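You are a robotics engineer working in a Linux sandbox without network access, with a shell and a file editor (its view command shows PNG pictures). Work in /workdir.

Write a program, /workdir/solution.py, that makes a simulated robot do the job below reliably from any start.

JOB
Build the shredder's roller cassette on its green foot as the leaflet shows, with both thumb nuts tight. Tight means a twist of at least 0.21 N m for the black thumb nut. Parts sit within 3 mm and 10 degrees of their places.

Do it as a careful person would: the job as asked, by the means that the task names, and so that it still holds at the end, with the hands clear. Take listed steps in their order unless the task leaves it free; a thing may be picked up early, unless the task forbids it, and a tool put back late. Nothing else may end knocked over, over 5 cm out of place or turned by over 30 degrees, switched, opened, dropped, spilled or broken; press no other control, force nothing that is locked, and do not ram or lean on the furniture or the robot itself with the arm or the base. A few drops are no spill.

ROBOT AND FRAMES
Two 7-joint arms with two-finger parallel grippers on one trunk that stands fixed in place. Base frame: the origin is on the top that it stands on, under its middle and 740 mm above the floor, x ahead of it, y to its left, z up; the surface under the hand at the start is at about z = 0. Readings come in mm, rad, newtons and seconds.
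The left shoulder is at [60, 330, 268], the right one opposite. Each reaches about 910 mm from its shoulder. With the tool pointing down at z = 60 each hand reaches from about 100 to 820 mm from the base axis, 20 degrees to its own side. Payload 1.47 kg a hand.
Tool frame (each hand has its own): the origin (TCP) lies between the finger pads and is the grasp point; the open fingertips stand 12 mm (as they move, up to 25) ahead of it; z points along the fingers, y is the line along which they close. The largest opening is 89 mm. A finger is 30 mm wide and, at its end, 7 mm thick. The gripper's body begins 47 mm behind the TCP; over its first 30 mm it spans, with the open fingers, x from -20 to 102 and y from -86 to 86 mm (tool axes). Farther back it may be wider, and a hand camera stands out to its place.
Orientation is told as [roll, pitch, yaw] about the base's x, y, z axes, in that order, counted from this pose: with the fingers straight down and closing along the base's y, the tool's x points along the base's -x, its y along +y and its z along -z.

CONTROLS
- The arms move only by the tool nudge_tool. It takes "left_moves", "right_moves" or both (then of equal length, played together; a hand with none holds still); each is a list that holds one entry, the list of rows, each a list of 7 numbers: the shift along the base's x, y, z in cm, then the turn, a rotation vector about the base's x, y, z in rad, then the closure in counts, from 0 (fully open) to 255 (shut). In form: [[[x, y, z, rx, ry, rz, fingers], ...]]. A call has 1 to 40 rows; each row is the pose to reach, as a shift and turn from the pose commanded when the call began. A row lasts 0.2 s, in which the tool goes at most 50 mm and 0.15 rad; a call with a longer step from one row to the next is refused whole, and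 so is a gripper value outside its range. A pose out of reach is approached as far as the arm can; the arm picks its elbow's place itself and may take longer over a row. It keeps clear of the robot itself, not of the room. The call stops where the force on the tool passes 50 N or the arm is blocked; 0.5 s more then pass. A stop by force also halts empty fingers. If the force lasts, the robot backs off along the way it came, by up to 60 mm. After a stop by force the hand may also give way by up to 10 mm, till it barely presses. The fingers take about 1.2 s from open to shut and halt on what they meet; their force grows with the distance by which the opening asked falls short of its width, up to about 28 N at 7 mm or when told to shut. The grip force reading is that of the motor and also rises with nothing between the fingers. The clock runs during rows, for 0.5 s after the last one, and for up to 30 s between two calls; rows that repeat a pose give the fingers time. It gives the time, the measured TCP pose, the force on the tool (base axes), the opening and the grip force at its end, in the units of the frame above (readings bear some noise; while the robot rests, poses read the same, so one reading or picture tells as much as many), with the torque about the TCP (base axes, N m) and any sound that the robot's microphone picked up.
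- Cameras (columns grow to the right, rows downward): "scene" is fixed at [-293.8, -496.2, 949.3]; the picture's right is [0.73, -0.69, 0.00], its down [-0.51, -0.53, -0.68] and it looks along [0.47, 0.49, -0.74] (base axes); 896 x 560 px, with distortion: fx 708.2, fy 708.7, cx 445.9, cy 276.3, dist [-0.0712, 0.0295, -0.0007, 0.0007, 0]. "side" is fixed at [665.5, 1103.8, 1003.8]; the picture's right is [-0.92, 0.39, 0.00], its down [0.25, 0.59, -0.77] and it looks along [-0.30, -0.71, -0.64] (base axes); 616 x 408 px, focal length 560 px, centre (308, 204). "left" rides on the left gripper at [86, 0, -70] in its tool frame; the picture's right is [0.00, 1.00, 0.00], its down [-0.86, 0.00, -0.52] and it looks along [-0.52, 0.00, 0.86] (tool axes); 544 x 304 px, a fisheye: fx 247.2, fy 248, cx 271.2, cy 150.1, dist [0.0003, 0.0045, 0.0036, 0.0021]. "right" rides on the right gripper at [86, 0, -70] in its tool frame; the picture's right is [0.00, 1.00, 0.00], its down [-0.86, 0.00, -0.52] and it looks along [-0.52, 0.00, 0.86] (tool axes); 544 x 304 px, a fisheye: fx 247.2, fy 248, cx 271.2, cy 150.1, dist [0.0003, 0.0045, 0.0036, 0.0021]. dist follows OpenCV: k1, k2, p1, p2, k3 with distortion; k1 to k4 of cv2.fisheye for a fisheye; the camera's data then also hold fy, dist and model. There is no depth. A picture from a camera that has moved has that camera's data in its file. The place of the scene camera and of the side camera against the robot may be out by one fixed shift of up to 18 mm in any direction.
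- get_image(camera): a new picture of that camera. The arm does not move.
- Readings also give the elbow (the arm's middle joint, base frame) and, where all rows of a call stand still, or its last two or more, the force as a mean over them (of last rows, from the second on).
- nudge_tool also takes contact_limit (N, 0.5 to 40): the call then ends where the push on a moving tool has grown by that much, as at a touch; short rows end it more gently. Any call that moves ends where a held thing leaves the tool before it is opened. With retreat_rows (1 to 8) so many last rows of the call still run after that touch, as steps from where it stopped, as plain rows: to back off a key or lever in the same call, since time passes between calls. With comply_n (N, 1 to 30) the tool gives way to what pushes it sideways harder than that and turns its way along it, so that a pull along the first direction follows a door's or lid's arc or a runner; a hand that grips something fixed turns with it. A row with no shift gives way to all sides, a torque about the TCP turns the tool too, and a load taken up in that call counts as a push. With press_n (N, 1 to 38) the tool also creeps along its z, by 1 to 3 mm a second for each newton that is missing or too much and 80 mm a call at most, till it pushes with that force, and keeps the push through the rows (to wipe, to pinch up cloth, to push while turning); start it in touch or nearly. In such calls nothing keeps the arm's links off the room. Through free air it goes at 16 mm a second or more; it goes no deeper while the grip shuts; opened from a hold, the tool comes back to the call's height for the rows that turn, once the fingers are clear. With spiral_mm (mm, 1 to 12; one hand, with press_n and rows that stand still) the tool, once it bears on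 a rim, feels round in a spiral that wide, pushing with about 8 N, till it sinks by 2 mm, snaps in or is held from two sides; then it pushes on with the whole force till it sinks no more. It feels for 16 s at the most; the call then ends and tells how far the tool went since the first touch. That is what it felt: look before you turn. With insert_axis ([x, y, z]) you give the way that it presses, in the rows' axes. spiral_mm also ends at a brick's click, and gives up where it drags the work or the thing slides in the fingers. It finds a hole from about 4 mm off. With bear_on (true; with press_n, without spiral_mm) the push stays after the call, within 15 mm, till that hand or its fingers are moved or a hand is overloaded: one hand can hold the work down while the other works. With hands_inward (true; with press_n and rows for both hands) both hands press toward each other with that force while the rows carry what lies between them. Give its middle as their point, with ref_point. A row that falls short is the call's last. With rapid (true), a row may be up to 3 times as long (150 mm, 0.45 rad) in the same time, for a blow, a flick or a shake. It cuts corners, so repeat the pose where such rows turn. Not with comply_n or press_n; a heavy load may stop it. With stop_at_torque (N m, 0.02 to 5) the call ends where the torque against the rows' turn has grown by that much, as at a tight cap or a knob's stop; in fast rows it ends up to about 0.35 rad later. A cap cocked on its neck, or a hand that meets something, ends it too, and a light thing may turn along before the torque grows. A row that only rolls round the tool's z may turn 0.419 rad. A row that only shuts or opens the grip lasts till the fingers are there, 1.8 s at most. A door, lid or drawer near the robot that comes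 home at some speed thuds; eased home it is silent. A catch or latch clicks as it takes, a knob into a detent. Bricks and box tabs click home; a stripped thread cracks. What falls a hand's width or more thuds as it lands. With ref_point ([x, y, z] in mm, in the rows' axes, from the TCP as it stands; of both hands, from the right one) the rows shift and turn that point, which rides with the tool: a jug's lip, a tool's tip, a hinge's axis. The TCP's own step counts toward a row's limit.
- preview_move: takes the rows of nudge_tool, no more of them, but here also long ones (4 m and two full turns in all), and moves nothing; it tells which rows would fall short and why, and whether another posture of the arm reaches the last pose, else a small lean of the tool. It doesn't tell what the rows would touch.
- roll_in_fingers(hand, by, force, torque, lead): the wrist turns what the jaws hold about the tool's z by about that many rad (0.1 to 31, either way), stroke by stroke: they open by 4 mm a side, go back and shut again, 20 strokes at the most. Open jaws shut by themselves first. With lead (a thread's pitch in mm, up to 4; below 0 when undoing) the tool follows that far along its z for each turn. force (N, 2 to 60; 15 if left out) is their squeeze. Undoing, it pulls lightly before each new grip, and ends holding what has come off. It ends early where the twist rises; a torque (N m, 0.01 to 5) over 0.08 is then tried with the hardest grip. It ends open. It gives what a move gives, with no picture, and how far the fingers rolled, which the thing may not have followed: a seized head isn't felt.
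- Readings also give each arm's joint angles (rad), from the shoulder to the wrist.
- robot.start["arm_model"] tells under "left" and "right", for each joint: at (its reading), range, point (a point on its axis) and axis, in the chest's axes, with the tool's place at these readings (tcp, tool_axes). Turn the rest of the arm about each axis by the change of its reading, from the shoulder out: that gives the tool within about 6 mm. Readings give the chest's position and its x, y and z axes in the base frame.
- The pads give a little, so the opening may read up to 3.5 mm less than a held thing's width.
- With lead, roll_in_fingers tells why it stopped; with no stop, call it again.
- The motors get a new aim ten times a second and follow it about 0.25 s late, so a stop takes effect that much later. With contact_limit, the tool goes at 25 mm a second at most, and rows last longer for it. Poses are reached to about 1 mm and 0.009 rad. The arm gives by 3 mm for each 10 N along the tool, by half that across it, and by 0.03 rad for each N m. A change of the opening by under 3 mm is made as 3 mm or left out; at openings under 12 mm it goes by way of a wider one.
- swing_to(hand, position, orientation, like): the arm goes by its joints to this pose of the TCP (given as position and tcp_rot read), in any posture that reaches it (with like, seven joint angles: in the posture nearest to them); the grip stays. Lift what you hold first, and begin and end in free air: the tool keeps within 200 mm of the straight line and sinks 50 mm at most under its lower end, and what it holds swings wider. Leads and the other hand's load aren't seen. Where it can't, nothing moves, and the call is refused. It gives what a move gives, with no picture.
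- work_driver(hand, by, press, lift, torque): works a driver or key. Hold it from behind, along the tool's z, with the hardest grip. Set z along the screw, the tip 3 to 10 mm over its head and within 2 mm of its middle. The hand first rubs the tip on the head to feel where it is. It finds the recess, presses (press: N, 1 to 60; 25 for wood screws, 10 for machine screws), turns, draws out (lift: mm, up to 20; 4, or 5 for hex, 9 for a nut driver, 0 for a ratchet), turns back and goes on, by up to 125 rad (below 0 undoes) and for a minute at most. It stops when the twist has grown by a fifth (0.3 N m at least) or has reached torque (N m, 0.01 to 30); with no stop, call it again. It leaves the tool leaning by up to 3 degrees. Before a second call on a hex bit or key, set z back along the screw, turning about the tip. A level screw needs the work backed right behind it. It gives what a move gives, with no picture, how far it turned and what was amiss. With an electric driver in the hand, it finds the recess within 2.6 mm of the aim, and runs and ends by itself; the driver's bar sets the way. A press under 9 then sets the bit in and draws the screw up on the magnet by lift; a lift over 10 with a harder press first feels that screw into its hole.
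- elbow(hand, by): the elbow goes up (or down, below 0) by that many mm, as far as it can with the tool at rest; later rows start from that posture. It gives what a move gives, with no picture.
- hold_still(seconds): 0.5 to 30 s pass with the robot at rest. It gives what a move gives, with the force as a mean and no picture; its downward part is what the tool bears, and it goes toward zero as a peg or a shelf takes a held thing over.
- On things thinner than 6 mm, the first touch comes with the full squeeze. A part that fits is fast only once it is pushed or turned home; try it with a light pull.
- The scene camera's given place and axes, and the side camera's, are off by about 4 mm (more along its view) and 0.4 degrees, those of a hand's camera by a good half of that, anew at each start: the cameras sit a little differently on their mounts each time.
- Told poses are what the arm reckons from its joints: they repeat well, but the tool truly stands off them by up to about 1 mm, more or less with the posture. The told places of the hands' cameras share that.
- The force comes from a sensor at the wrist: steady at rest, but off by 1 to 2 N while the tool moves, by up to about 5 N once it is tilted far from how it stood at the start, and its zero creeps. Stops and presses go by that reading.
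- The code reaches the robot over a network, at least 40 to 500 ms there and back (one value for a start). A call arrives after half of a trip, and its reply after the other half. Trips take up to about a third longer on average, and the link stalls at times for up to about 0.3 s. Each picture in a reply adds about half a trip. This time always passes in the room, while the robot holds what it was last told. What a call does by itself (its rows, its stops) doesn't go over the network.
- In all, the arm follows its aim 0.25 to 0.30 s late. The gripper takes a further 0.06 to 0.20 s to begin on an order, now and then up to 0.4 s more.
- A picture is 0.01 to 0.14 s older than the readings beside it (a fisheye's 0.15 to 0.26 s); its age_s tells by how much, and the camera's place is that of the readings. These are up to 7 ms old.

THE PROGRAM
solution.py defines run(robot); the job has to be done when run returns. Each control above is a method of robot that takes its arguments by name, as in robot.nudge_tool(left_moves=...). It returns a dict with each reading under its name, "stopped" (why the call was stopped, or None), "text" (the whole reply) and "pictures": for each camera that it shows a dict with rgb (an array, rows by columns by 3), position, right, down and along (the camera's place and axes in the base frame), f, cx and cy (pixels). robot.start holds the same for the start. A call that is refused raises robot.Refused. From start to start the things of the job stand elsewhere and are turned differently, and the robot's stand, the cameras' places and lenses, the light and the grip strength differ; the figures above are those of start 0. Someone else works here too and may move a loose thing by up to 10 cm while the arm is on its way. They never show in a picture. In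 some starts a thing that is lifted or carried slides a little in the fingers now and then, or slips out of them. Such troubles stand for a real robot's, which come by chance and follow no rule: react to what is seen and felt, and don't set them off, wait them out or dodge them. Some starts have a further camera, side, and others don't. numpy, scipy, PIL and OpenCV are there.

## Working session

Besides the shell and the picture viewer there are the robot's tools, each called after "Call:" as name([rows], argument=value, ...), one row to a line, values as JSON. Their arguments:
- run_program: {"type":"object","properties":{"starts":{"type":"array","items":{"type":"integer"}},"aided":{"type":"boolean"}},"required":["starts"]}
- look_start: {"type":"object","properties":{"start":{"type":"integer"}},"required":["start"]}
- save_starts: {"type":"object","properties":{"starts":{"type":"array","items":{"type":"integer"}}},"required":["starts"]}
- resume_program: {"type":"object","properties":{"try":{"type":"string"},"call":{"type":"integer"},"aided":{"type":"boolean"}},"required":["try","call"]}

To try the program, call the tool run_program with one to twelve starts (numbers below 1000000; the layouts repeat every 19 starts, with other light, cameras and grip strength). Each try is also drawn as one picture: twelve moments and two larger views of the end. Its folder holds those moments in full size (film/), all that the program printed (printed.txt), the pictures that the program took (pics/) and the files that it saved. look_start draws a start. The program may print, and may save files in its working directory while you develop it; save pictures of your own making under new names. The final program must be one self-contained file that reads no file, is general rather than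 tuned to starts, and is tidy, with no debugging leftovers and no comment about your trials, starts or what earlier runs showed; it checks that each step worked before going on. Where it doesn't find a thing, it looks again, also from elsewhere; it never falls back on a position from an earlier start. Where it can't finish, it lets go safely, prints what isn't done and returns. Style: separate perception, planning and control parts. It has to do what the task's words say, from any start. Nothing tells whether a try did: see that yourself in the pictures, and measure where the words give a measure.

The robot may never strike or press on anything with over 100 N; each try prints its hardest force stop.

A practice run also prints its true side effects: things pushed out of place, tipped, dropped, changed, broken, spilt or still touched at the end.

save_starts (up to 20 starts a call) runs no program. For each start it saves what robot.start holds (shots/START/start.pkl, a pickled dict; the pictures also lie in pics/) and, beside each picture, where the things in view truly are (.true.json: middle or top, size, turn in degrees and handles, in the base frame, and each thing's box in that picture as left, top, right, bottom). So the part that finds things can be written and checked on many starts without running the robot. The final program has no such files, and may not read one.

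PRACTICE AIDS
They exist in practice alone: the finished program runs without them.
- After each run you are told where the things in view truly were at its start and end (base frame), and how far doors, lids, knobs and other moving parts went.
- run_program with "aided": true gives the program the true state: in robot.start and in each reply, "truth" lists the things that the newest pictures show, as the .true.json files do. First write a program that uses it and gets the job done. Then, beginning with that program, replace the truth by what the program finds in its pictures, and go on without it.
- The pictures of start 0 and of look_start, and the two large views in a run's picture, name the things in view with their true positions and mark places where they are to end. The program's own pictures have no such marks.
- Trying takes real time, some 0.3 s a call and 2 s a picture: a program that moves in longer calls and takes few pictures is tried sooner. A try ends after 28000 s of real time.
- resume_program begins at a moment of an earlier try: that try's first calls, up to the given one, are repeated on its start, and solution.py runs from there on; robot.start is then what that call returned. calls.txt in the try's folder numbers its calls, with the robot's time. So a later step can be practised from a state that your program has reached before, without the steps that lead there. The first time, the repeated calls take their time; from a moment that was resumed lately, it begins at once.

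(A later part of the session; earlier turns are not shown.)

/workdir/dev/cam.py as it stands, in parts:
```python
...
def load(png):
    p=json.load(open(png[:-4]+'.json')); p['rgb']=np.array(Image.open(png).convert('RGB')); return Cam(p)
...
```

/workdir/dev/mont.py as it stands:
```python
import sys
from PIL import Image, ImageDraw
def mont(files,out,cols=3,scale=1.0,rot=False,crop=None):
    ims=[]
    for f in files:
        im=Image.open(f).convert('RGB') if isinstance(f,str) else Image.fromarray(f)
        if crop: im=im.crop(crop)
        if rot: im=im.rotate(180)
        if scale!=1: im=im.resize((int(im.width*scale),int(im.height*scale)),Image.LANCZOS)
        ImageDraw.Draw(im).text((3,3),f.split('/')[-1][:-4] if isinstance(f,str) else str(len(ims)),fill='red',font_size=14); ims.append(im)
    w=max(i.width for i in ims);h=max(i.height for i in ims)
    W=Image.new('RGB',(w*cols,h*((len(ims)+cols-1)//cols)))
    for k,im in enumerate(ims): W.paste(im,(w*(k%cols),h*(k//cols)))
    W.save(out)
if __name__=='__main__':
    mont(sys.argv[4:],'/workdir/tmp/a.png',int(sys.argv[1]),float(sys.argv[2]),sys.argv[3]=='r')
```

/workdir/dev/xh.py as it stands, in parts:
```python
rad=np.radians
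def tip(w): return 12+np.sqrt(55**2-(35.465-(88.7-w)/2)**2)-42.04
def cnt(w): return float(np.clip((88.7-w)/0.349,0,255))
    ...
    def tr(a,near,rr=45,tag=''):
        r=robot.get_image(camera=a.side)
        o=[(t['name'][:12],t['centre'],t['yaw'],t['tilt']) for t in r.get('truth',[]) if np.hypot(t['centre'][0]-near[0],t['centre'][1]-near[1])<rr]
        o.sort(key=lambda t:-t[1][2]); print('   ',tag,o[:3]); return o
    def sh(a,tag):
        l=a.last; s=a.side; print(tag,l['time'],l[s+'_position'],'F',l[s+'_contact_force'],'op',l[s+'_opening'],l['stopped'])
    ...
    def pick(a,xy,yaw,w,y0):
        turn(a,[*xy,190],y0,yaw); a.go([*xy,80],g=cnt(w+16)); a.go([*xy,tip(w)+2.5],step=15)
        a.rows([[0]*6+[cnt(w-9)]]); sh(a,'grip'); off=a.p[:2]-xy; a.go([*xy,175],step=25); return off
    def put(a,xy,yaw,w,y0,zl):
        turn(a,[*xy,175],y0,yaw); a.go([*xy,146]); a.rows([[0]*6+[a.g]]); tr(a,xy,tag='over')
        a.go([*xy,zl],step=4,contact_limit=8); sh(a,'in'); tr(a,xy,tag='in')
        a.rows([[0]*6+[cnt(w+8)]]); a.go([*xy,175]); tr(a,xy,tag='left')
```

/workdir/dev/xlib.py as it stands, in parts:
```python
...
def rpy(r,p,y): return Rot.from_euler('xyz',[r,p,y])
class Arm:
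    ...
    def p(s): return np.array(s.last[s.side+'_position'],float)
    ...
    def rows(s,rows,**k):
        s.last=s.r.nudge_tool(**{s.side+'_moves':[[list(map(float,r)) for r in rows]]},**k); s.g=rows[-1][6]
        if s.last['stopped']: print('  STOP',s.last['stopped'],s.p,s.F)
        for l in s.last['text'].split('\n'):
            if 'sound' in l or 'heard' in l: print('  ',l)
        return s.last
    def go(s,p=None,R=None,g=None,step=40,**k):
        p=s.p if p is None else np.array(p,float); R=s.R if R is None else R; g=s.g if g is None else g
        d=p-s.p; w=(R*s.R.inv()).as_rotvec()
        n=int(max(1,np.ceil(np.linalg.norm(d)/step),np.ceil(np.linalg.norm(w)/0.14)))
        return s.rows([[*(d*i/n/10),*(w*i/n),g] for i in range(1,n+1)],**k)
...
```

```bash
cd /workdir; ls runs/013_start0/pics | grep png | tr '\n' ' '; python3 - <<'E'
import sys,glob; sys.path.insert(0,'dev')
from mont import mont
f=sorted(glob.glob('runs/013_start0/pics/*_left.png'))[-8:]
mont(f,'tmp/a.png',4,2.2,True,(182,60,362,260))
E
```

```text
392_scene.png 397_left.png 400_left.png 405_left.png 407_left.png 412_left.png 415_left.png 417_left.png 420_left.png 
```

View /workdir/tmp/a.png

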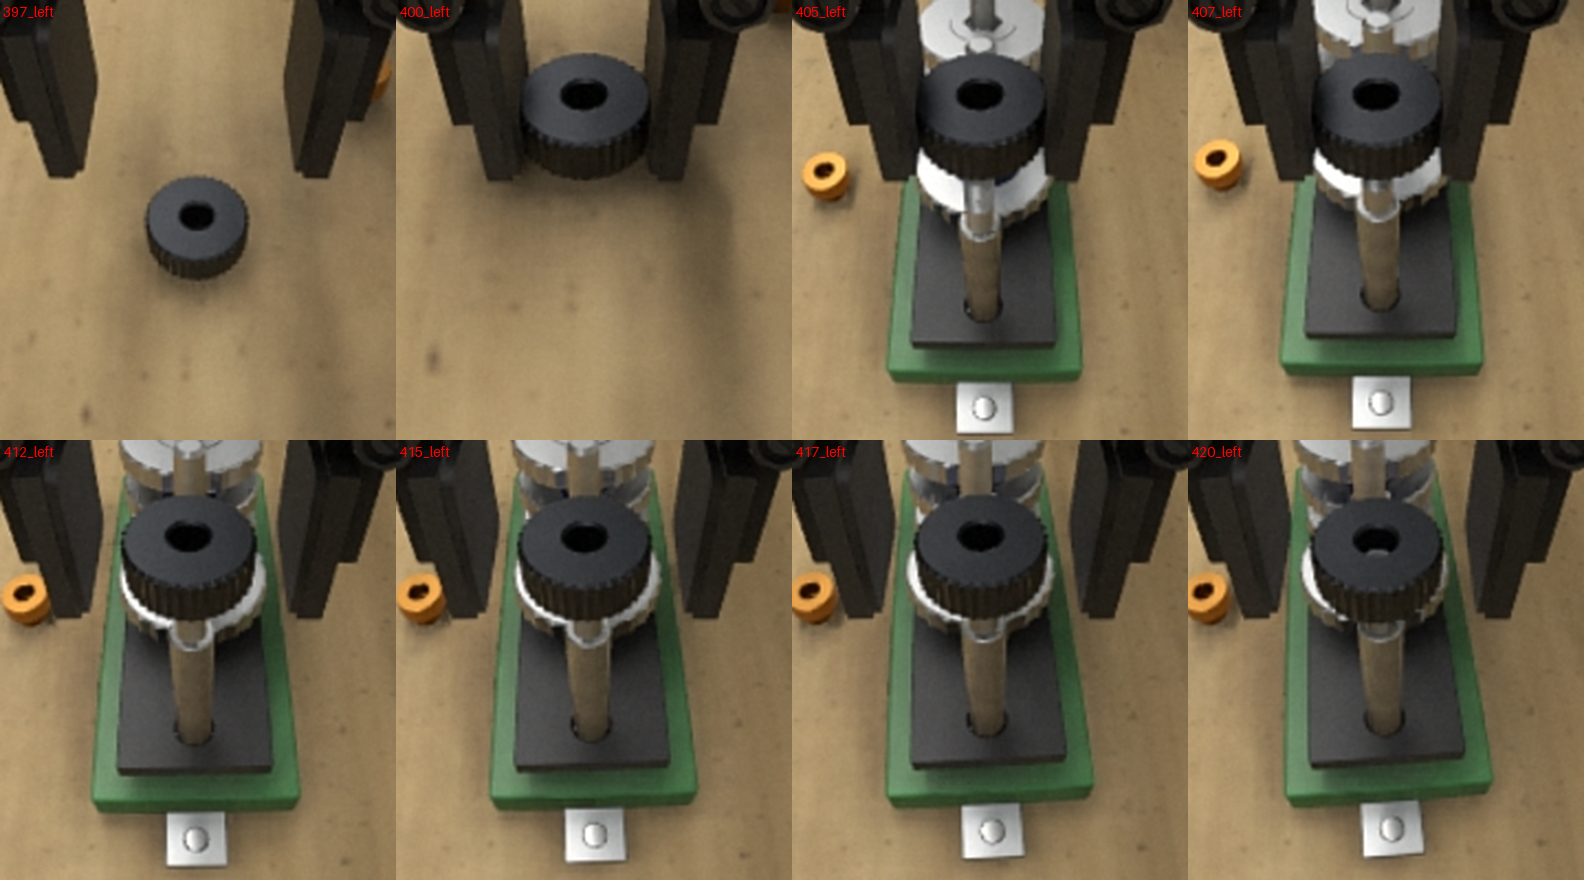

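View /workdir/runs/013_start0/film.png

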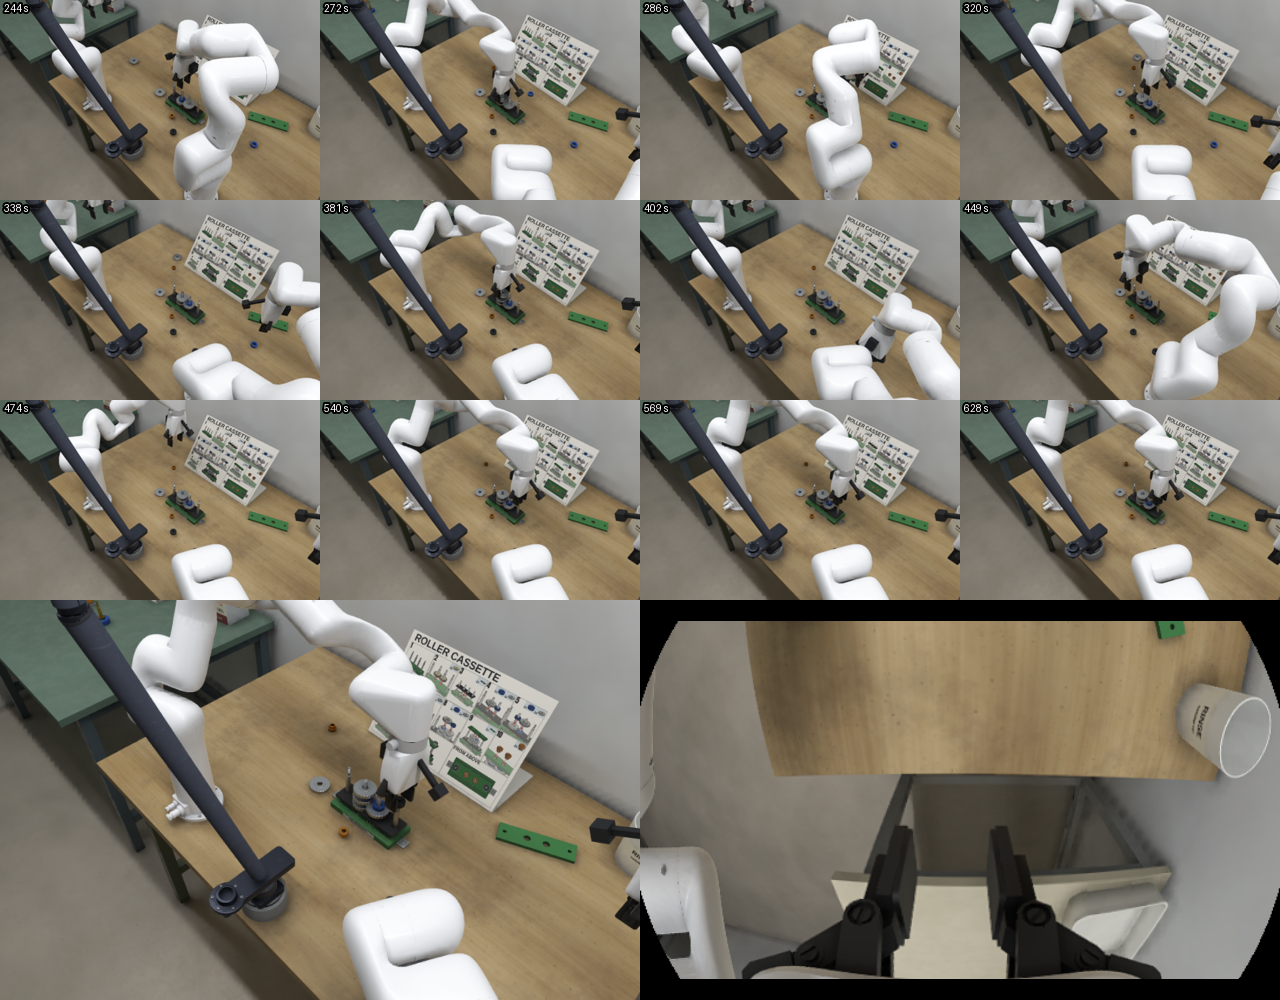

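```bash
cd /workdir
cat > dev/x8.py <<'E'
    def short(): print('    ',[l for l in a.last['text'].split('\n') if not re.match('left_|right_|chest|right j|time',l)])
    def s2(tag): l=a.last; print(tag,l['time'],a.p,l[a.side+'_tcp_rot'],'F',a.F,'T',l[a.side+'_torque'],'op',l[a.side+'_opening'])
    L.go([270,540,330],rpy(0,0,rad(90))); Rr.last=L.last; a=Rr
    pick(Rr,np.array([555.9,-321.2]),-67,50,0)
    put(Rr,np.array([330.9,0.8]),-90,50,-67,96+tip(50)+3)
    for n,(xy,ty) in enumerate((((189.9,-58.2),-74.2),((186.9,-193.2),75.8))):
        a.go([*a.p[:2],190],g=cnt(45)); a.go([*xy,190],rpy(0,0,rad(-135))); a.go([*xy,75]); a.rows([[0]*6+[a.g]]); tr(a,xy)
        a.go([*xy,tip(29)+6],step=15); a.rows([[0]*6+[cnt(18)]]); sh(a,'grip')
        a.go([*xy,175],step=25); a.go([330.9,ty,175],rpy(0,0,rad(-90))); a.go([330.9,ty,158]); a.rows([[0]*6+[a.g]]); tr(a,(330,ty))
        a.rows([[0]*6+[a.g]]*10,press_n=4); s2('press'); tr(a,(330,ty),10)
        if n==0:
            for k in range(3):
                a.last=robot.roll_in_fingers(hand=a.side,by=25,lead=1.25,torque=0.3); s2('roll'); short(); tr(a,(330,ty),10)
                if 'rolled: 25' not in a.last['text'] and 'rolled: 24.9' not in a.last['text']: break
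            a.g=cnt(42); a.rows([[0]*6+[cnt(18)]])
            for k in range(3):
                a.rows([[0,0,0,0,0,-0.02,a.g]]*2); s2('check')
            a.rows([[0]*6+[cnt(42)]])
        else:
            for k in range(9):
                if k:
                    a.rows([[0]*6+[cnt(40)]]); a.rows([[0,0,0,0,0,0.4*i,a.g] for i in range(1,13)]); a.go([330.9,ty,a.p[2]]); a.rows([[0]*6+[cnt(18)]])
                N=12 if k else 5
                a.rows([[0,0,0,0,0,-0.2*i,a.g] for i in range(1,2*N+1)],press_n=3,stop_at_torque=0.1); s2('turn'); tr(a,(330,ty),10)
                if a.last['stopped']: break
            for k in range(8):
                a.rows([[0,0,0,0,0,-0.04,a.g]]*2); s2('check')
                if abs(a.last[a.side+'_torque'][2])>0.33: break
            a.rows([[0]*6+[cnt(42)]]); tr(a,(330,ty),10)
    a.go([*a.p[:2],200])
E
(echo "import re"; cat dev/xlib.py dev/xh.py dev/x8.py) > solution.py
```

```text
(no output)
```

Call:
run_program(starts=[0], aided=true)

```text
start 0: the program ran to its end; ended at 256 s after 111 calls; force stops 0; side effects: none; picture: runs/014_start0/film.png
truly, at the start (base frame, mm): cream gear middle [85.0, 229.0, 6.0], turned -28.0 degrees; cream gear middle [221.0, 192.0, 6.0], turned 31.0 degrees; black gear cover middle [328.0, -205.0, 4.0], turned 63.0 degrees; ribbed steel ring middle [348.0, 259.0, 6.0], turned 106.0 degrees; blue spacer middle [406.0, -399.0, 6.0], turned 70.0 degrees; ribbed steel ring middle [490.0, 148.0, 6.0], turned -27.0 degrees; blue spacer middle [209.0, 62.0, 6.0], turned 166.0 degrees; ribbed steel ring middle [386.0, 449.0, 6.0], turned 128.0 degrees; blue spacer middle [498.0, -25.0, 6.0], turned 37.0 degrees; ribbed steel ring middle [318.0, 161.0, 6.0],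 turned 164.0 degrees; blue spacer middle [395.0, -346.0, 6.0], turned -3.0 degrees; ribbed steel ring middle [590.0, 297.0, 6.0], turned -157.0 degrees; blue spacer middle [184.0, -322.0, 6.0], turned -58.0 degrees; green end plate middle [555.0, -322.0, 5.0], turned -67.0 degrees; bronze bush middle [248.0, 8.0, 9.0], turned 155.0 degrees; bronze bush middle [503.0, 242.0, 9.0], turned 34.0 degrees
truly, at the end (base frame, mm): cream gear middle [85.0, 229.0, 6.0], turned -28.0 degrees; cream gear middle [221.0, 192.0, 6.0], turned 31.0 degrees; black gear cover middle [328.0, -205.0, 4.0], turned 63.0 degrees; ribbed steel ring middle [348.0, 259.0, 6.0], turned 106.0 degrees; blue spacer middle [406.0, -399.0, 6.0], turned 70.0 degrees; ribbed steel ring middle [490.0, 148.0, 6.0], turned -27.0 degrees; blue spacer middle [209.0, 62.0, 6.0], turned 166.0 degrees; ribbed steel ring middle [386.0, 449.0, 6.0], turned 128.0 degrees; blue spacer middle [498.0, -25.0, 6.0], turned 37.0 degrees; ribbed steel ring middle [318.0, 161.0, 6.0], turned 164.0 degrees; blue spacer middle [395.0, -346.0, 6.0], turned -3.0 degrees; ribbed steel ring middle [590.0, 297.0, 6.0], turned -157.0 degrees; blue spacer middle [184.0, -322.0, 6.0], turned -58.0 degrees; green end plate middle [330.0, 0.0, 101.0], turned -90.0 degrees; bronze bush middle [248.0, 8.0, 9.0], turned 155.0 degrees; bronze bush middle [503.0, 242.0, 9.0], turned 34.0 degrees
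heck 104.7 [330.4 -74.3 141.7] [0.007, -0.003, -2.112] F [-0.5  0.4  0.3] T [-0.07, -0.07, 0.0] op 18.4
check 105.8 [330.5 -74.3 141.7] [0.007, -0.003, -2.133] F [-0.2  0.3  0.1] T [-0.06, -0.04, 0.0] op 18.4
check 106.9 [330.4 -74.3 141.7] [0.007, -0.003, -2.153] F [-0.3  0.1  0.2] T [-0.04, -0.05, 0.0] op 18.4
     []
grip 117.6 [187.0, -193.0, 30.7] F [-0.6, 0.3, 0.4] op 28.1 None
     []
press 126.6 [330.4  76.6 145.7] [0.0, 0.003, -1.571] F [-1.8  3.1  0.2] T [-0.01, -0.01, -0.01] op 28.1
     []
turn 130.4 [331.8  74.1 143.8] [0.0, 0.003, 2.71] F [ 1.3 -2.2  2.3] T [-0.09, -0.12, 0.02] op 28.1
     []
turn 144.6 [329.8  75.4 142. ] [0.003, 0.0, 2.712] F [-2.8 -0.5  0.5] T [-0.18, 0.11, 0.02] op 28.1
     []
turn 157.5 [329.4  75.1 140.6] [-0.002, -0.005, 2.709] F [-2.5  1.1  0.7] T [-0.2, 0.09, 0.03] op 27.5
     []
turn 172.4 [329.4  75.2 139.2] [0.002, -0.004, 2.707] F [-3.4  0.4  1.3] T [-0.18, 0.08, 0.02] op 28.1
     []
turn 186.5 [329.5  75.3 137.8] [0.003, -0.004, 2.714] F [-4.6 -0.8  0.3] T [-0.18, 0.15, 0.02] op 28.1
     []
turn 201.1 [329.6  75.1 137.7] [-0.002, -0.004, 2.707] F [-2.7  0.6  1.6] T [-0.19, 0.1, 0.02] op 27.5
     []
turn 217.2 [329.5  75.2 136.1] [0.002, 0.0, 2.709] F [-2.  -1.2  1.1] T [-0.13, 0.09, -0.01] op 27.5
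     []
turn 230.9 [329.5  75.4 135.1] [0.002, -0.005, 2.71] F [-4.1 -2.   2.5] T [-0.06, 0.01, 0.01] op 28.1
     []
  STOP stopped in row 12 (right hand): the torque grew by the amount asked; the commanded pose is now the measured one [331.1  73.8 134. ] [-1.1  1.2  0.2]
turn 241.6 [331.1  73.8 134. ] [-0.005, 0.0, -1.012] F [-1.1  1.2  0.2] T [-0.03, -0.07, -0.15] op 27.5
     []
check 242.9 [331.   73.9 134. ] [-0.005, 0.0, -1.033] F [-0.4 -0.1  0.1] T [-0.02, -0.02, 0.24] op 28.1
check 244.0 [330.9  73.9 133.8] [-0.005, 0.0, -1.079] F [-0.2  0.5 -0.1] T [-0.05, -0.03, 0.15] op 28.1
check 245.8 [330.9  73.8 133.6] [-0.003, 0.0, -1.121] F [0.3 1.5 0.1] T [-0.08, 0.05, 0.08] op 28.1
check 247.7 [330.9  73.6 133.5] [-0.004, 0.0, -1.163] F [ 0.5  2.1 -2.9] T [-0.05, -0.06, 0.08] op 28.1
check 248.8 [331.   73.3 133.6] [-0.002, -0.002, -1.199] F [ 0.3  0.6 -3.2] T [0.02, -0.07, 0.12] op 27.5
check 249.9 [330.8  73.1 133.7] [-0.005, -0.007, -1.236] F [-2.1 -1.8 -2.2] T [-0.09, -0.07, 0.15] op 27.5
check 251.0 [330.6  73.4 133.7] [-0.007, -0.003, -1.28] F [-2.3 -1.6 -2.4] T [-0.07, -0.09, 0.18] op 27.5
check 252.1 [330.6  73.1 133.8] [-0.005, -0.005, -1.318] F [-2.1 -3.2 -2. ] T [-0.05, -0.07, 0.23] op 28.1
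     []
```

```bash
cd /workdir; head -22 runs/014_start0/printed.txt | cut -c1-400; python3 - <<'E'
import sys,glob; sys.path.insert(0,'dev')
from mont import mont
f=sorted(glob.glob('runs/014_start0/pics/*_right.png'))[1:]
print(len(f))
mont(f[3:9]+f[-12:-9]+f[-3:],'tmp/a.png',6,1.45,True,(182,60,362,260))
E
```

```text
grip 10.9 [556.3, -321.2, 25.3] F [-0.4, -0.1, 0.0] op 50.0 None
    over [('green end pl', [331.0, -1.0, 126.0], -90.0, 0)]
  STOP stopped in row 3 (right hand): the force on the tool changed by as much as was asked; the commanded pose now lies on the row's line, as far along as the tool got [3.312e+02 2.000e-01 1.439e+02] [-1.8  1.  -2.7]
in 18.9 [331.2, 0.2, 143.9] F [-1.8, 1.0, -2.7] op 50.0 stopped in row 3 (right hand): the force on the tool changed by as much as was asked; the commanded pose now lies on the row's line, as far along as the tool got
    in [('green end pl', [331.0, 0.0, 124.0], -90.0, 1)]
    left [('green end pl', [330.0, 0.0, 101.0], -90.0, 0)]
     []
grip 30.7 [189.7, -57.9, 30.2] F [-0.2, 0.2, 0.1] op 17.7 None
     []
press 39.3 [330.7 -74.2 142. ] [-0.002, -0.003, -1.569] F [-0.2  0.   0.1] T [0.0, -0.03, 0.0] op 17.7
     []
roll 102.0 [330.4 -74.2 141.8] [0.007, -0.003, -2.094] F [-0.6  0.2  0.4] T [-0.04, -0.11, 0.0] op 14.5
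     ['fingers rolled: 6.144', 'strokes: 7', 'stopped: it turns too hard, or the strokes slip, at about 0.24 N m']
     []
check 104.7 [330.4 -74.3 141.7] [0.007, -0.003, -2.112] F [-0.5  0.4  0.3] T [-0.07, -0.07, 0.0] op 18.4
check 105.8 [330.5 -74.3 141.7] [0.007, -0.003, -2.133] F [-0.2  0.3  0.1] T [-0.06, -0.04, 0.0] op 18.4
check 106.9 [330.4 -74.3 141.7] [0.007, -0.003, -2.153] F [-0.3  0.1  0.2] T [-0.04, -0.05, 0.0] op 18.4
     []
grip 117.6 [187.0, -193.0, 30.7] F [-0.6, 0.3, 0.4] op 28.1 None
     []
press 126.6 [330.4  76.6 145.7] [0.0, 0.003, -1.571] F [-1.8  3.1  0.2] T [-0.01, -0.01, -0.01] op 28.1
     []
20
```

View /workdir/tmp/a.png

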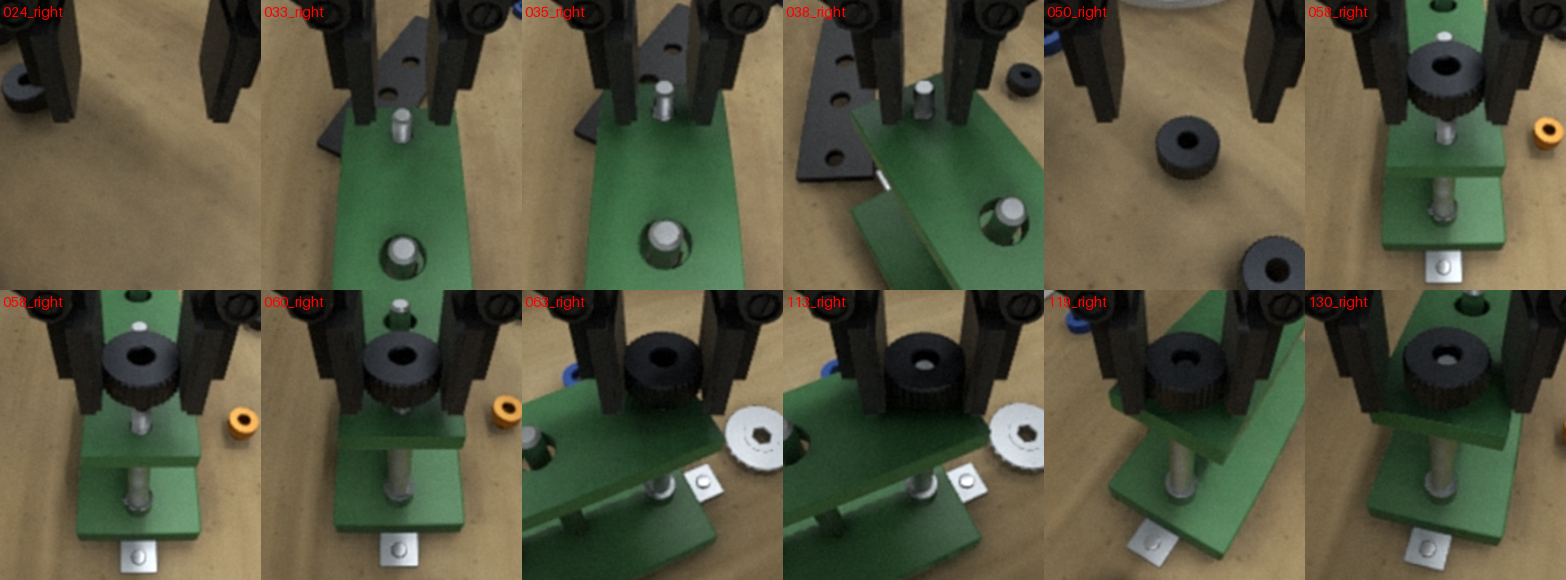

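```bash
cd /workdir; tail -22 runs/014_start0/calls.txt | tr '\n' ';'; cat > dev/x8.py <<'E'
    def short(): print('    ',[l for l in a.last['text'].split('\n') if not re.match('left_|right_|chest|right j|time',l)])
    def s2(tag): l=a.last; print(tag,a.p,l[a.side+'_tcp_rot'][2],'F',a.F,'T',l[a.side+'_torque'][2],'op',l[a.side+'_opening'],l[a.side+'_gripper_force'])
    a=Rr; a.g=cnt(18); s2('start')
    a.rows([[0,0,0,0,0,-0.03*i,a.g] for i in range(1,41)],stop_at_torque=0.08); s2('turn')
    for j in range(3):
        if a.last['stopped']: break
        a.rows([[0,0,0,0,0,-0.03*i,a.g] for i in range(1,41)],stop_at_torque=0.08); s2('turn')
    for k in range(24):
        a.rows([[0,0,0,0,0,-0.05,a.g]]*4); s2('check')
    a.last=robot.hold_still(seconds=2); s2('hold')
    a.rows([[0]*6+[cnt(42)]]); a.rows([[0]*6+[cnt(18)]]); s2('regrip')
    for k in range(6):
        a.rows([[0,0,0,0,0,0.02,a.g]]*4); s2('back')
E
(echo "import re"; cat dev/xlib.py dev/xh.py dev/x8.py) > solution.py
```

```text
90 221.8 s nudge_tool;91 222.7 s nudge_tool;92 224.2 s nudge_tool;93 230.9 s nudge_tool;94 231.0 s get_image;95 232.8 s nudge_tool;96 235.9 s nudge_tool;97 236.8 s nudge_tool;98 238.3 s nudge_tool;99 241.6 s nudge_tool;100 241.7 s get_image;101 242.9 s nudge_tool;102 244.0 s nudge_tool;103 245.8 s nudge_tool;104 247.7 s nudge_tool;105 248.8 s nudge_tool;106 249.9 s nudge_tool;107 251.0 s nudge_tool;108 252.1 s nudge_tool;109 254.6 s nudge_tool;110 254.7 s get_image;111 255.9 s nudge_tool;
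```

Call:
resume_program(try="runs/014_start0", call=98, aided=true)

```text
start 0: the program ran to its end; ended at 308 s after 35 calls; force stops 0; side effects: hw nut is still touched; picture: runs/015_start0/film.png
truly, at the start (base frame, mm): cream gear middle [85.0, 229.0, 6.0], turned -28.0 degrees; cream gear middle [221.0, 192.0, 6.0], turned 31.0 degrees; black gear cover middle [328.0, -205.0, 4.0], turned 63.0 degrees; ribbed steel ring middle [348.0, 259.0, 6.0], turned 106.0 degrees; blue spacer middle [406.0, -399.0, 6.0], turned 70.0 degrees; ribbed steel ring middle [490.0, 148.0, 6.0], turned -27.0 degrees; blue spacer middle [209.0, 62.0, 6.0], turned 166.0 degrees; ribbed steel ring middle [386.0, 449.0, 6.0], turned 128.0 degrees; blue spacer middle [498.0, -25.0, 6.0], turned 37.0 degrees; ribbed steel ring middle [318.0, 161.0, 6.0], turned 164.0 degrees; blue spacer middle [395.0, -346.0, 6.0], turned -3.0 degrees; ribbed steel ring middle [590.0, 297.0, 6.0], turned -157.0 degrees; blue spacer middle [184.0, -322.0, 6.0], turned -58.0 degrees; green end plate middle [555.0, -322.0, 5.0], turned -67.0 degrees; bronze bush middle [248.0, 8.0, 9.0], turned 155.0 degrees; bronze bush middle [503.0, 242.0, 9.0], turned 34.0 degrees
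truly, at the end (base frame, mm): cream gear middle [85.0, 229.0, 6.0], turned -28.0 degrees; cream gear middle [221.0, 192.0, 6.0], turned 31.0 degrees; black gear cover middle [328.0, -205.0, 4.0], turned 63.0 degrees; ribbed steel ring middle [348.0, 259.0, 6.0], turned 106.0 degrees; blue spacer middle [406.0, -399.0, 6.0], turned 70.0 degrees; ribbed steel ring middle [490.0, 148.0, 6.0], turned -27.0 degrees; blue spacer middle [209.0, 62.0, 6.0], turned 166.0 degrees; ribbed steel ring middle [386.0, 449.0, 6.0], turned 128.0 degrees; blue spacer middle [498.0, -25.0, 6.0], turned 37.0 degrees; ribbed steel ring middle [318.0, 161.0, 6.0], turned 164.0 degrees; blue spacer middle [395.0, -346.0, 6.0], turned -3.0 degrees; ribbed steel ring middle [590.0, 297.0, 6.0], turned -157.0 degrees; blue spacer middle [184.0, -322.0, 6.0], turned -58.0 degrees; green end plate middle [330.0, 0.0, 101.0], turned -90.0 degrees; bronze bush middle [248.0, 8.0, 9.0], turned 155.0 degrees; bronze bush middle [503.0, 242.0, 9.0], turned 34.0 degrees
in row 36 (right hand): the torque grew by the amount asked; the commanded pose is now the measured one [330.9  73.8 134.4] [0.3 0.1 0. ]
turn [330.9  73.8 134.4] -0.981 F [0.3 0.1 0. ] T -0.11 op 28.1 25.4
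check [330.9  73.8 134.3] -1.019 F [0.  1.  0.1] T -0.02 op 28.1 25.4
check [330.8  73.8 134.3] -1.068 F [-0.5  0.  -0.1] T 0.26 op 28.1 25.8
check [330.7  73.8 134. ] -1.122 F [-0.2  0.6  0. ] T 0.09 op 28.1 25.1
check [330.5  73.8 133.7] -1.169 F [0.3 0.9 0. ] T 0.09 op 28.1 25.3
check [330.6  73.4 133.7] -1.224 F [-0.3 -2.6 -0.9] T 0.09 op 27.5 24.6
check [330.4  73.8 133.7] -1.27 F [ 0.   0.5 -3.6] T 0.14 op 27.5 24.7
check [330.5  73.6 133.8] -1.318 F [-1.7 -2.7 -2.3] T 0.19 op 28.1 25.1
check [330.4  73.5 133.7] -1.367 F [-1.9 -1.  -2.6] T 0.15 op 28.1 25.1
check [330.4  73.5 133.7] -1.419 F [-2.1 -1.2 -2.7] T 0.17 op 28.1 24.3
check [330.3  73.7 134.1] -1.47 F [-2.4 -1.  -2.4] T 0.11 op 27.5 25.2
check [330.3  74.2 134.4] -1.522 F [-0.7 -0.2 -0.6] T 0.11 op 27.5 25.0
check [330.2  74.5 134.6] -1.566 F [-0.2  1.7 -0.1] T 0.12 op 27.5 24.6
check [330.2  74.  134.7] -1.615 F [-2.4 -0.4 -0.3] T 0.24 op 28.1 24.0
check [330.2  74.  134.6] -1.668 F [-2.8 -1.5  0. ] T 0.2 op 28.1 24.5
check [330.1  74.1 134.6] -1.719 F [-2.9 -1.   0. ] T 0.1 op 28.1 24.9
check [330.2  74.4 134.6] -1.77 F [-2.6 -1.1 -0.1] T 0.17 op 27.5 25.5
check [330.   74.  134.6] -1.817 F [-2.4 -1.4 -0.3] T 0.18 op 27.5 25.6
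check [330.1  74.6 134.6] -1.866 F [-2.4 -0.6 -0.1] T 0.2 op 28.1 25.7
check [330.   74.3 134.6] -1.916 F [-2.5  1.3 -1.1] T 0.16 op 28.1 25.2
check [330.2  74.6 134.5] -1.965 F [-3.3  0.7 -0.5] T 0.26 op 28.1 25.1
check [330.1  74.3 134.4] -2.019 F [-2.7  1.3 -0.4] T 0.15 op 27.5 25.9
check [330.2  74.7 134.5] -2.064 F [-2.4  2.6 -1.1] T 0.13 op 27.5 25.0
check [330.   74.4 134.6] -2.115 F [-2.2  1.9 -0.8] T 0.13 op 27.5 25.4
check [330.4  74.9 134.5] -2.168 F [-2.2  3.  -1.3] T 0.19 op 28.1 24.8
hold [330.4  74.9 134.5] -2.171 F [-2.1  3.  -1.3] T 0.07 op 28.1 24.2
regrip [330.1  74.5 134.4] -2.169 F [-2.1  1.5  0.3] T 0.05 op 28.1 22.1
back [330.1  74.6 134.4] -2.159 F [-2.   3.3  0. ] T -0.15 op 28.1 22.1
back [330.   74.5 134.3] -2.133 F [-1.9  3.   0. ] T -0.12 op 28.1 23.1
back [330.   74.4 134.3] -2.119 F [-2.3  3.1  0.2] T -0.07 op 27.5 23.1
back [329.9  74.3 134.2] -2.096 F [-2.4  2.7 -0.2] T -0.14 op 27.5 23.5
back [329.9  74.2 134.2] -2.077 F [-2.1  3.1  0. ] T -0.14 op 27.5 23.4
back [329.8  74.1 134.1] -2.058 F [-2.1  3.1 -0.1] T -0.19 op 27.5 23.4
```

```bash
cd /workdir; cat > dev/x8.py <<'E'
    def short(): print('    ',[l for l in a.last['text'].split('\n') if not re.match('left_|right_|chest|right j|time',l)])
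    def s2(tag): l=a.last; print(tag,a.p,l[a.side+'_tcp_rot'][2],'F',a.F,'T',l[a.side+'_torque'][2],'op',l[a.side+'_opening'],l[a.side+'_gripper_force'],(l['stopped'] or '')[:18])
    a=Rr; a.g=255; a.rows([[0]*6+[255]]); s2('start')
    def raw(rows,**k): a.last=robot.nudge_tool(right_moves=[rows],**k)
    raw([[0,0,0,0,0,-0.1*i,a.g] for i in range(1,21)]); s2('pre')
    for tq in (0.06,0.1,0.15,0.2,0.25,0.3,0.35,0.4,0.5):
        a.rows([[0]*6+[cnt(38)]]); a.go([330.9,75.0,134.4],rpy(0,0,-0.6)); a.rows([[0]*6+[255]]); s2('  regrip'); robot.get_image(camera='right')
        raw([[0,0,0,0,0,-0.03*i,a.g] for i in range(1,41)],stop_at_torque=tq); s2('turn %.2f'%tq)
    a.rows([[0]*6+[cnt(38)]]); a.go([330.9,75.0,134.4],rpy(0,0,-0.6)); a.rows([[0]*6+[255]]); robot.get_image(camera='right')
    for tq in (0.3,0.5):
        a.last=robot.roll_in_fingers(hand=a.side,by=3,lead=1.25,torque=tq,force=60); s2('roll'); short()
E
(echo "import re"; cat dev/xlib.py dev/xh.py dev/x8.py) > solution.py
```

```text
(no output)
```

Call:
resume_program(try="runs/014_start0", call=98)

```text
start 0: the program ran to its end; ended at 406 s after 53 calls; force stops 0; side effects: none; picture: runs/016_start0/film.png
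truly, at the start (base frame, mm): cream gear middle [85.0, 229.0, 6.0], turned -28.0 degrees; cream gear middle [221.0, 192.0, 6.0], turned 31.0 degrees; black gear cover middle [328.0, -205.0, 4.0], turned 63.0 degrees; ribbed steel ring middle [348.0, 259.0, 6.0], turned 106.0 degrees; blue spacer middle [406.0, -399.0, 6.0], turned 70.0 degrees; ribbed steel ring middle [490.0, 148.0, 6.0], turned -27.0 degrees; blue spacer middle [209.0, 62.0, 6.0], turned 166.0 degrees; ribbed steel ring middle [386.0, 449.0, 6.0], turned 128.0 degrees; blue spacer middle [498.0, -25.0, 6.0], turned 37.0 degrees; ribbed steel ring middle [318.0, 161.0, 6.0], turned 164.0 degrees; blue spacer middle [395.0, -346.0, 6.0], turned -3.0 degrees; ribbed steel ring middle [590.0, 297.0, 6.0], turned -157.0 degrees; blue spacer middle [184.0, -322.0, 6.0], turned -58.0 degrees; green end plate middle [555.0, -322.0, 5.0], turned -67.0 degrees; bronze bush middle [248.0, 8.0, 9.0], turned 155.0 degrees; bronze bush middle [503.0, 242.0, 9.0], turned 34.0 degrees
truly, at the end (base frame, mm): cream gear middle [85.0, 229.0, 6.0], turned -28.0 degrees; cream gear middle [221.0, 192.0, 6.0], turned 31.0 degrees; black gear cover middle [328.0, -205.0, 4.0], turned 63.0 degrees; ribbed steel ring middle [348.0, 259.0, 6.0], turned 106.0 degrees; blue spacer middle [406.0, -399.0, 6.0], turned 70.0 degrees; ribbed steel ring middle [490.0, 148.0, 6.0], turned -27.0 degrees; blue spacer middle [209.0, 62.0, 6.0], turned 166.0 degrees; ribbed steel ring middle [386.0, 449.0, 6.0], turned 128.0 degrees; blue spacer middle [498.0, -25.0, 6.0], turned 37.0 degrees; ribbed steel ring middle [318.0, 161.0, 6.0], turned 164.0 degrees; blue spacer middle [395.0, -346.0, 6.0], turned -3.0 degrees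; ribbed steel ring middle [590.0, 297.0, 6.0], turned -157.0 degrees; blue spacer middle [184.0, -322.0, 6.0], turned -58.0 degrees; green end plate middle [330.0, 0.0, 101.0], turned -90.0 degrees; bronze bush middle [248.0, 8.0, 9.0], turned 155.0 degrees; bronze bush middle [503.0, 242.0, 9.0], turned 34.0 degrees
start [330.4  76.2 134.9] 1.229 F [-1.6  2.4  0.2] T -0.01 op 28.1 25.6 
pre [331.2  73.9 134.6] -0.773 F [-0.1 -4.1  1.9] T 0.02 op 28.1 25.6 
  regrip [329.3  75.5 133.8] -0.595 F [-2.7 -4.1  0.7] T 0.0 op 28.1 27.9 
turn 0.06 [329.5  75.7 133.7] -0.773 F [-0.3  0.3  0.4] T -0.05 op 28.1 28.7 stopped in row 7 (
  regrip [330.3  74.8 134.2] -0.602 F [-1.8 -3.4  1.1] T 0.03 op 27.5 28.2 
turn 0.10 [330.3  74.8 134.2] -0.634 F [-0.5  0.1 -0.1] T -0.09 op 27.5 28.1 stopped in row 3 (
  regrip [330.3  75.  133.9] -0.597 F [-1.7 -3.1  0.9] T 0.11 op 27.5 27.9 
turn 0.15 [330.8  74.6 133.3] -0.763 F [-0.8  0.   0.2] T -0.02 op 27.5 28.3 stopped in row 7 (
  regrip [330.5  74.8 134.7] -0.6 F [0.5 0.5 0.3] T 0.09 op 28.1 28.3 
turn 0.20 [330.3  74.9 134.7] -0.735 F [-0.7  0.5  0.4] T -0.11 op 27.5 27.2 stopped in row 6 (
  regrip [330.1  74.8 134.2] -0.599 F [-1.4 -1.4 -0.1] T 0.01 op 28.1 27.7 
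turn 0.25 [330.1  74.9 133.8] -0.785 F [-1.   0.6  0. ] T 0.08 op 28.1 28.3 stopped in row 7 (
  regrip [330.7  74.4 134.1] -0.602 F [-1.5 -2.8  0.1] T 0.02 op 28.1 27.9 
turn 0.30 [330.3  75.2 133.7] -1.625 F [-0.8  0.   0.1] T -0.04 op 28.1 28.1 stopped in row 35 
  regrip [330.6  74.6 134.3] -0.593 F [-0.9 -0.8  0.7] T -0.08 op 28.1 27.2 
turn 0.35 [330.   74.9 133.4] -1.789 F [0.3 1.6 0.1] T 0.13 op 27.5 27.7 
  regrip [331.   74.4 134.2] -0.6 F [-1.3 -2.   0.3] T 0.0 op 28.1 28.0 
turn 0.40 [330.4  75.2 133.3] -1.796 F [-2.2  1.2 -0.1] T 0.2 op 27.5 28.2 
  regrip [330.1  74.9 133.9] -0.604 F [-1.5 -1.6  0.2] T 0.01 op 28.1 27.4 
turn 0.50 [330.4  75.6 133.4] -1.801 F [ 0.1  2.1 -0.1] T 0.12 op 27.5 27.8 
roll [329.9  75.  133.4] 2.676 F [ 0.   0.4 -0.2] T -0.01 op 41.7 0.1 
     ['fingers rolled: 3.002', 'strokes: 3']
roll [329.8  75.  132. ] 2.82 F [0.1 0.5 0. ] T -0.01 op 41.7 0.0 
     ['fingers rolled: 3.002', 'strokes: 3']
```

```bash
cd /workdir; cat > tmp/k.py <<'E'
import sys,glob; sys.path.insert(0,'dev')
from fit import *
from mont import mont
f=sorted(glob.glob(sys.argv[1]+'/pics/*_right.png'))[-int(sys.argv[2]):]
ims=[]
for p in f:
    c=load(p); im=c.rgb[170:235,235:310].astype(np.float32)
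    ims.append(cv2.resize(np.clip((im/90)**0.7*255,0,255).astype(np.uint8),None,fx=4,fy=4,interpolation=cv2.INTER_CUBIC)[::-1,::-1].copy())
mont(ims,'tmp/a.png',5)
E
python3 tmp/k.py runs/016_start0 10
```

```text
(no output)
```

View /workdir/tmp/a.png

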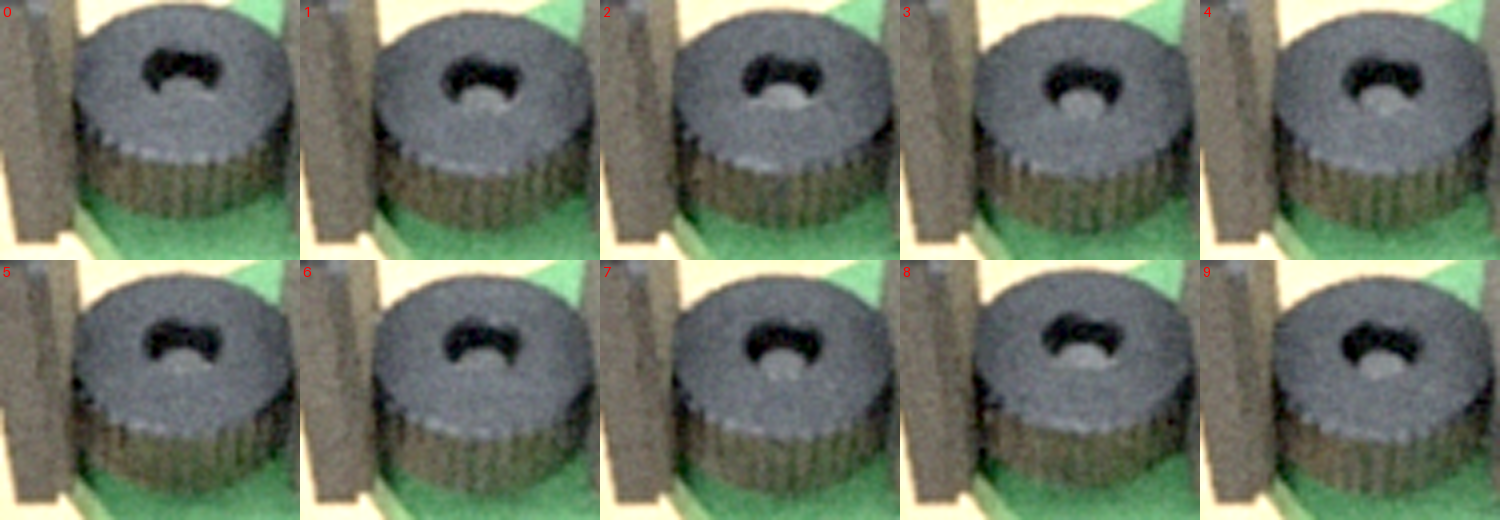

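```bash
cd /workdir; cat > dev/x9.py <<'E'
    def short(): print('    ',[l for l in a.last['text'].split('\n') if not re.match('left_|right_|chest|right j|time',l)])
    def s2(tag): l=a.last; print(tag,a.p,l[a.side+'_tcp_rot'][2],'F',a.F,'T',l[a.side+'_torque'][2],'op',l[a.side+'_opening'],l[a.side+'_gripper_force'],(l['stopped'] or '')[:18]); short()
    a=Rr; a.g=255; a.rows([[0]*6+[255]]); s2('start')
    def raw(rows,**k): a.last=robot.nudge_tool(right_moves=[rows],**k)
    raw([[0,0,0,0,0,-0.1*i,a.g] for i in range(1,20)]); s2('pre')
    raw([[0,0,0,0,0,-0.02*i,a.g] for i in range(1,41)],stop_at_torque=0.08); s2('t')
    for k in range(NS):
        raw([[0,0,0,0,0,-0.03*i,a.g] for i in range(1,41)]); s2('more')
    a.rows([[0]*6+[cnt(42)]]); a.go([*a.p[:2],200]); a.go([330,-100,260],rpy(0,0,-1.57)); L.last=a.last
    L.go([200,200,250],rpy(0,0,1.57)); L.go([210,190,110]); a.last=L.last
    a.go([330,-200,260],rpy(0,0,-1.57)*rpy(0,-0.6,0))
E
(echo "import re; NS=0"; cat dev/xlib.py dev/xh.py dev/x9.py) > solution.py
```

```text
(no output)
```

Call:
resume_program(try="runs/014_start0", call=98)

```text
start 0: the program ran to its end; ended at 258 s after 9 calls; force stops 0; side effects: none; picture: runs/017_start0/film.png
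truly, at the start (base frame, mm): cream gear middle [85.0, 229.0, 6.0], turned -28.0 degrees; cream gear middle [221.0, 192.0, 6.0], turned 31.0 degrees; black gear cover middle [328.0, -205.0, 4.0], turned 63.0 degrees; ribbed steel ring middle [348.0, 259.0, 6.0], turned 106.0 degrees; blue spacer middle [406.0, -399.0, 6.0], turned 70.0 degrees; ribbed steel ring middle [490.0, 148.0, 6.0], turned -27.0 degrees; blue spacer middle [209.0, 62.0, 6.0], turned 166.0 degrees; ribbed steel ring middle [386.0, 449.0, 6.0], turned 128.0 degrees; blue spacer middle [498.0, -25.0, 6.0], turned 37.0 degrees; ribbed steel ring middle [318.0, 161.0, 6.0], turned 164.0 degrees; blue spacer middle [395.0, -346.0, 6.0], turned -3.0 degrees; ribbed steel ring middle [590.0, 297.0, 6.0], turned -157.0 degrees; blue spacer middle [184.0, -322.0, 6.0], turned -58.0 degrees; green end plate middle [555.0, -322.0, 5.0], turned -67.0 degrees; bronze bush middle [248.0, 8.0, 9.0], turned 155.0 degrees; bronze bush middle [503.0, 242.0, 9.0], turned 34.0 degrees
truly, at the end (base frame, mm): cream gear middle [85.0, 229.0, 6.0], turned -28.0 degrees; cream gear middle [221.0, 192.0, 6.0], turned 31.0 degrees; black gear cover middle [328.0, -205.0, 4.0], turned 63.0 degrees; ribbed steel ring middle [348.0, 259.0, 6.0], turned 106.0 degrees; blue spacer middle [406.0, -399.0, 6.0], turned 70.0 degrees; ribbed steel ring middle [490.0, 148.0, 6.0], turned -27.0 degrees; blue spacer middle [209.0, 62.0, 6.0], turned 166.0 degrees; ribbed steel ring middle [386.0, 449.0, 6.0], turned 128.0 degrees; blue spacer middle [498.0, -25.0, 6.0], turned 37.0 degrees; ribbed steel ring middle [318.0, 161.0, 6.0], turned 164.0 degrees; blue spacer middle [395.0, -346.0, 6.0], turned -3.0 degrees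; ribbed steel ring middle [590.0, 297.0, 6.0], turned -157.0 degrees; blue spacer middle [184.0, -322.0, 6.0], turned -58.0 degrees; green end plate middle [330.0, 0.0, 101.0], turned -90.0 degrees; bronze bush middle [248.0, 8.0, 9.0], turned 155.0 degrees; bronze bush middle [503.0, 242.0, 9.0], turned 34.0 degrees
start [330.4  76.2 134.9] 1.229 F [-1.6  2.4  0.2] T -0.01 op 28.1 25.6 
     []
pre [331.3  74.  134.6] -0.673 F [-0.2 -4.   1.7] T 0.02 op 28.1 25.6 
     []
t [331.   73.7 134.4] -0.977 F [-0.3 -0.6  0.2] T -0.12 op 28.1 25.5 stopped in row 17 
     ['stopped in row 17 (right hand): the torque grew by the amount asked; the commanded pose is now the measured one']
```

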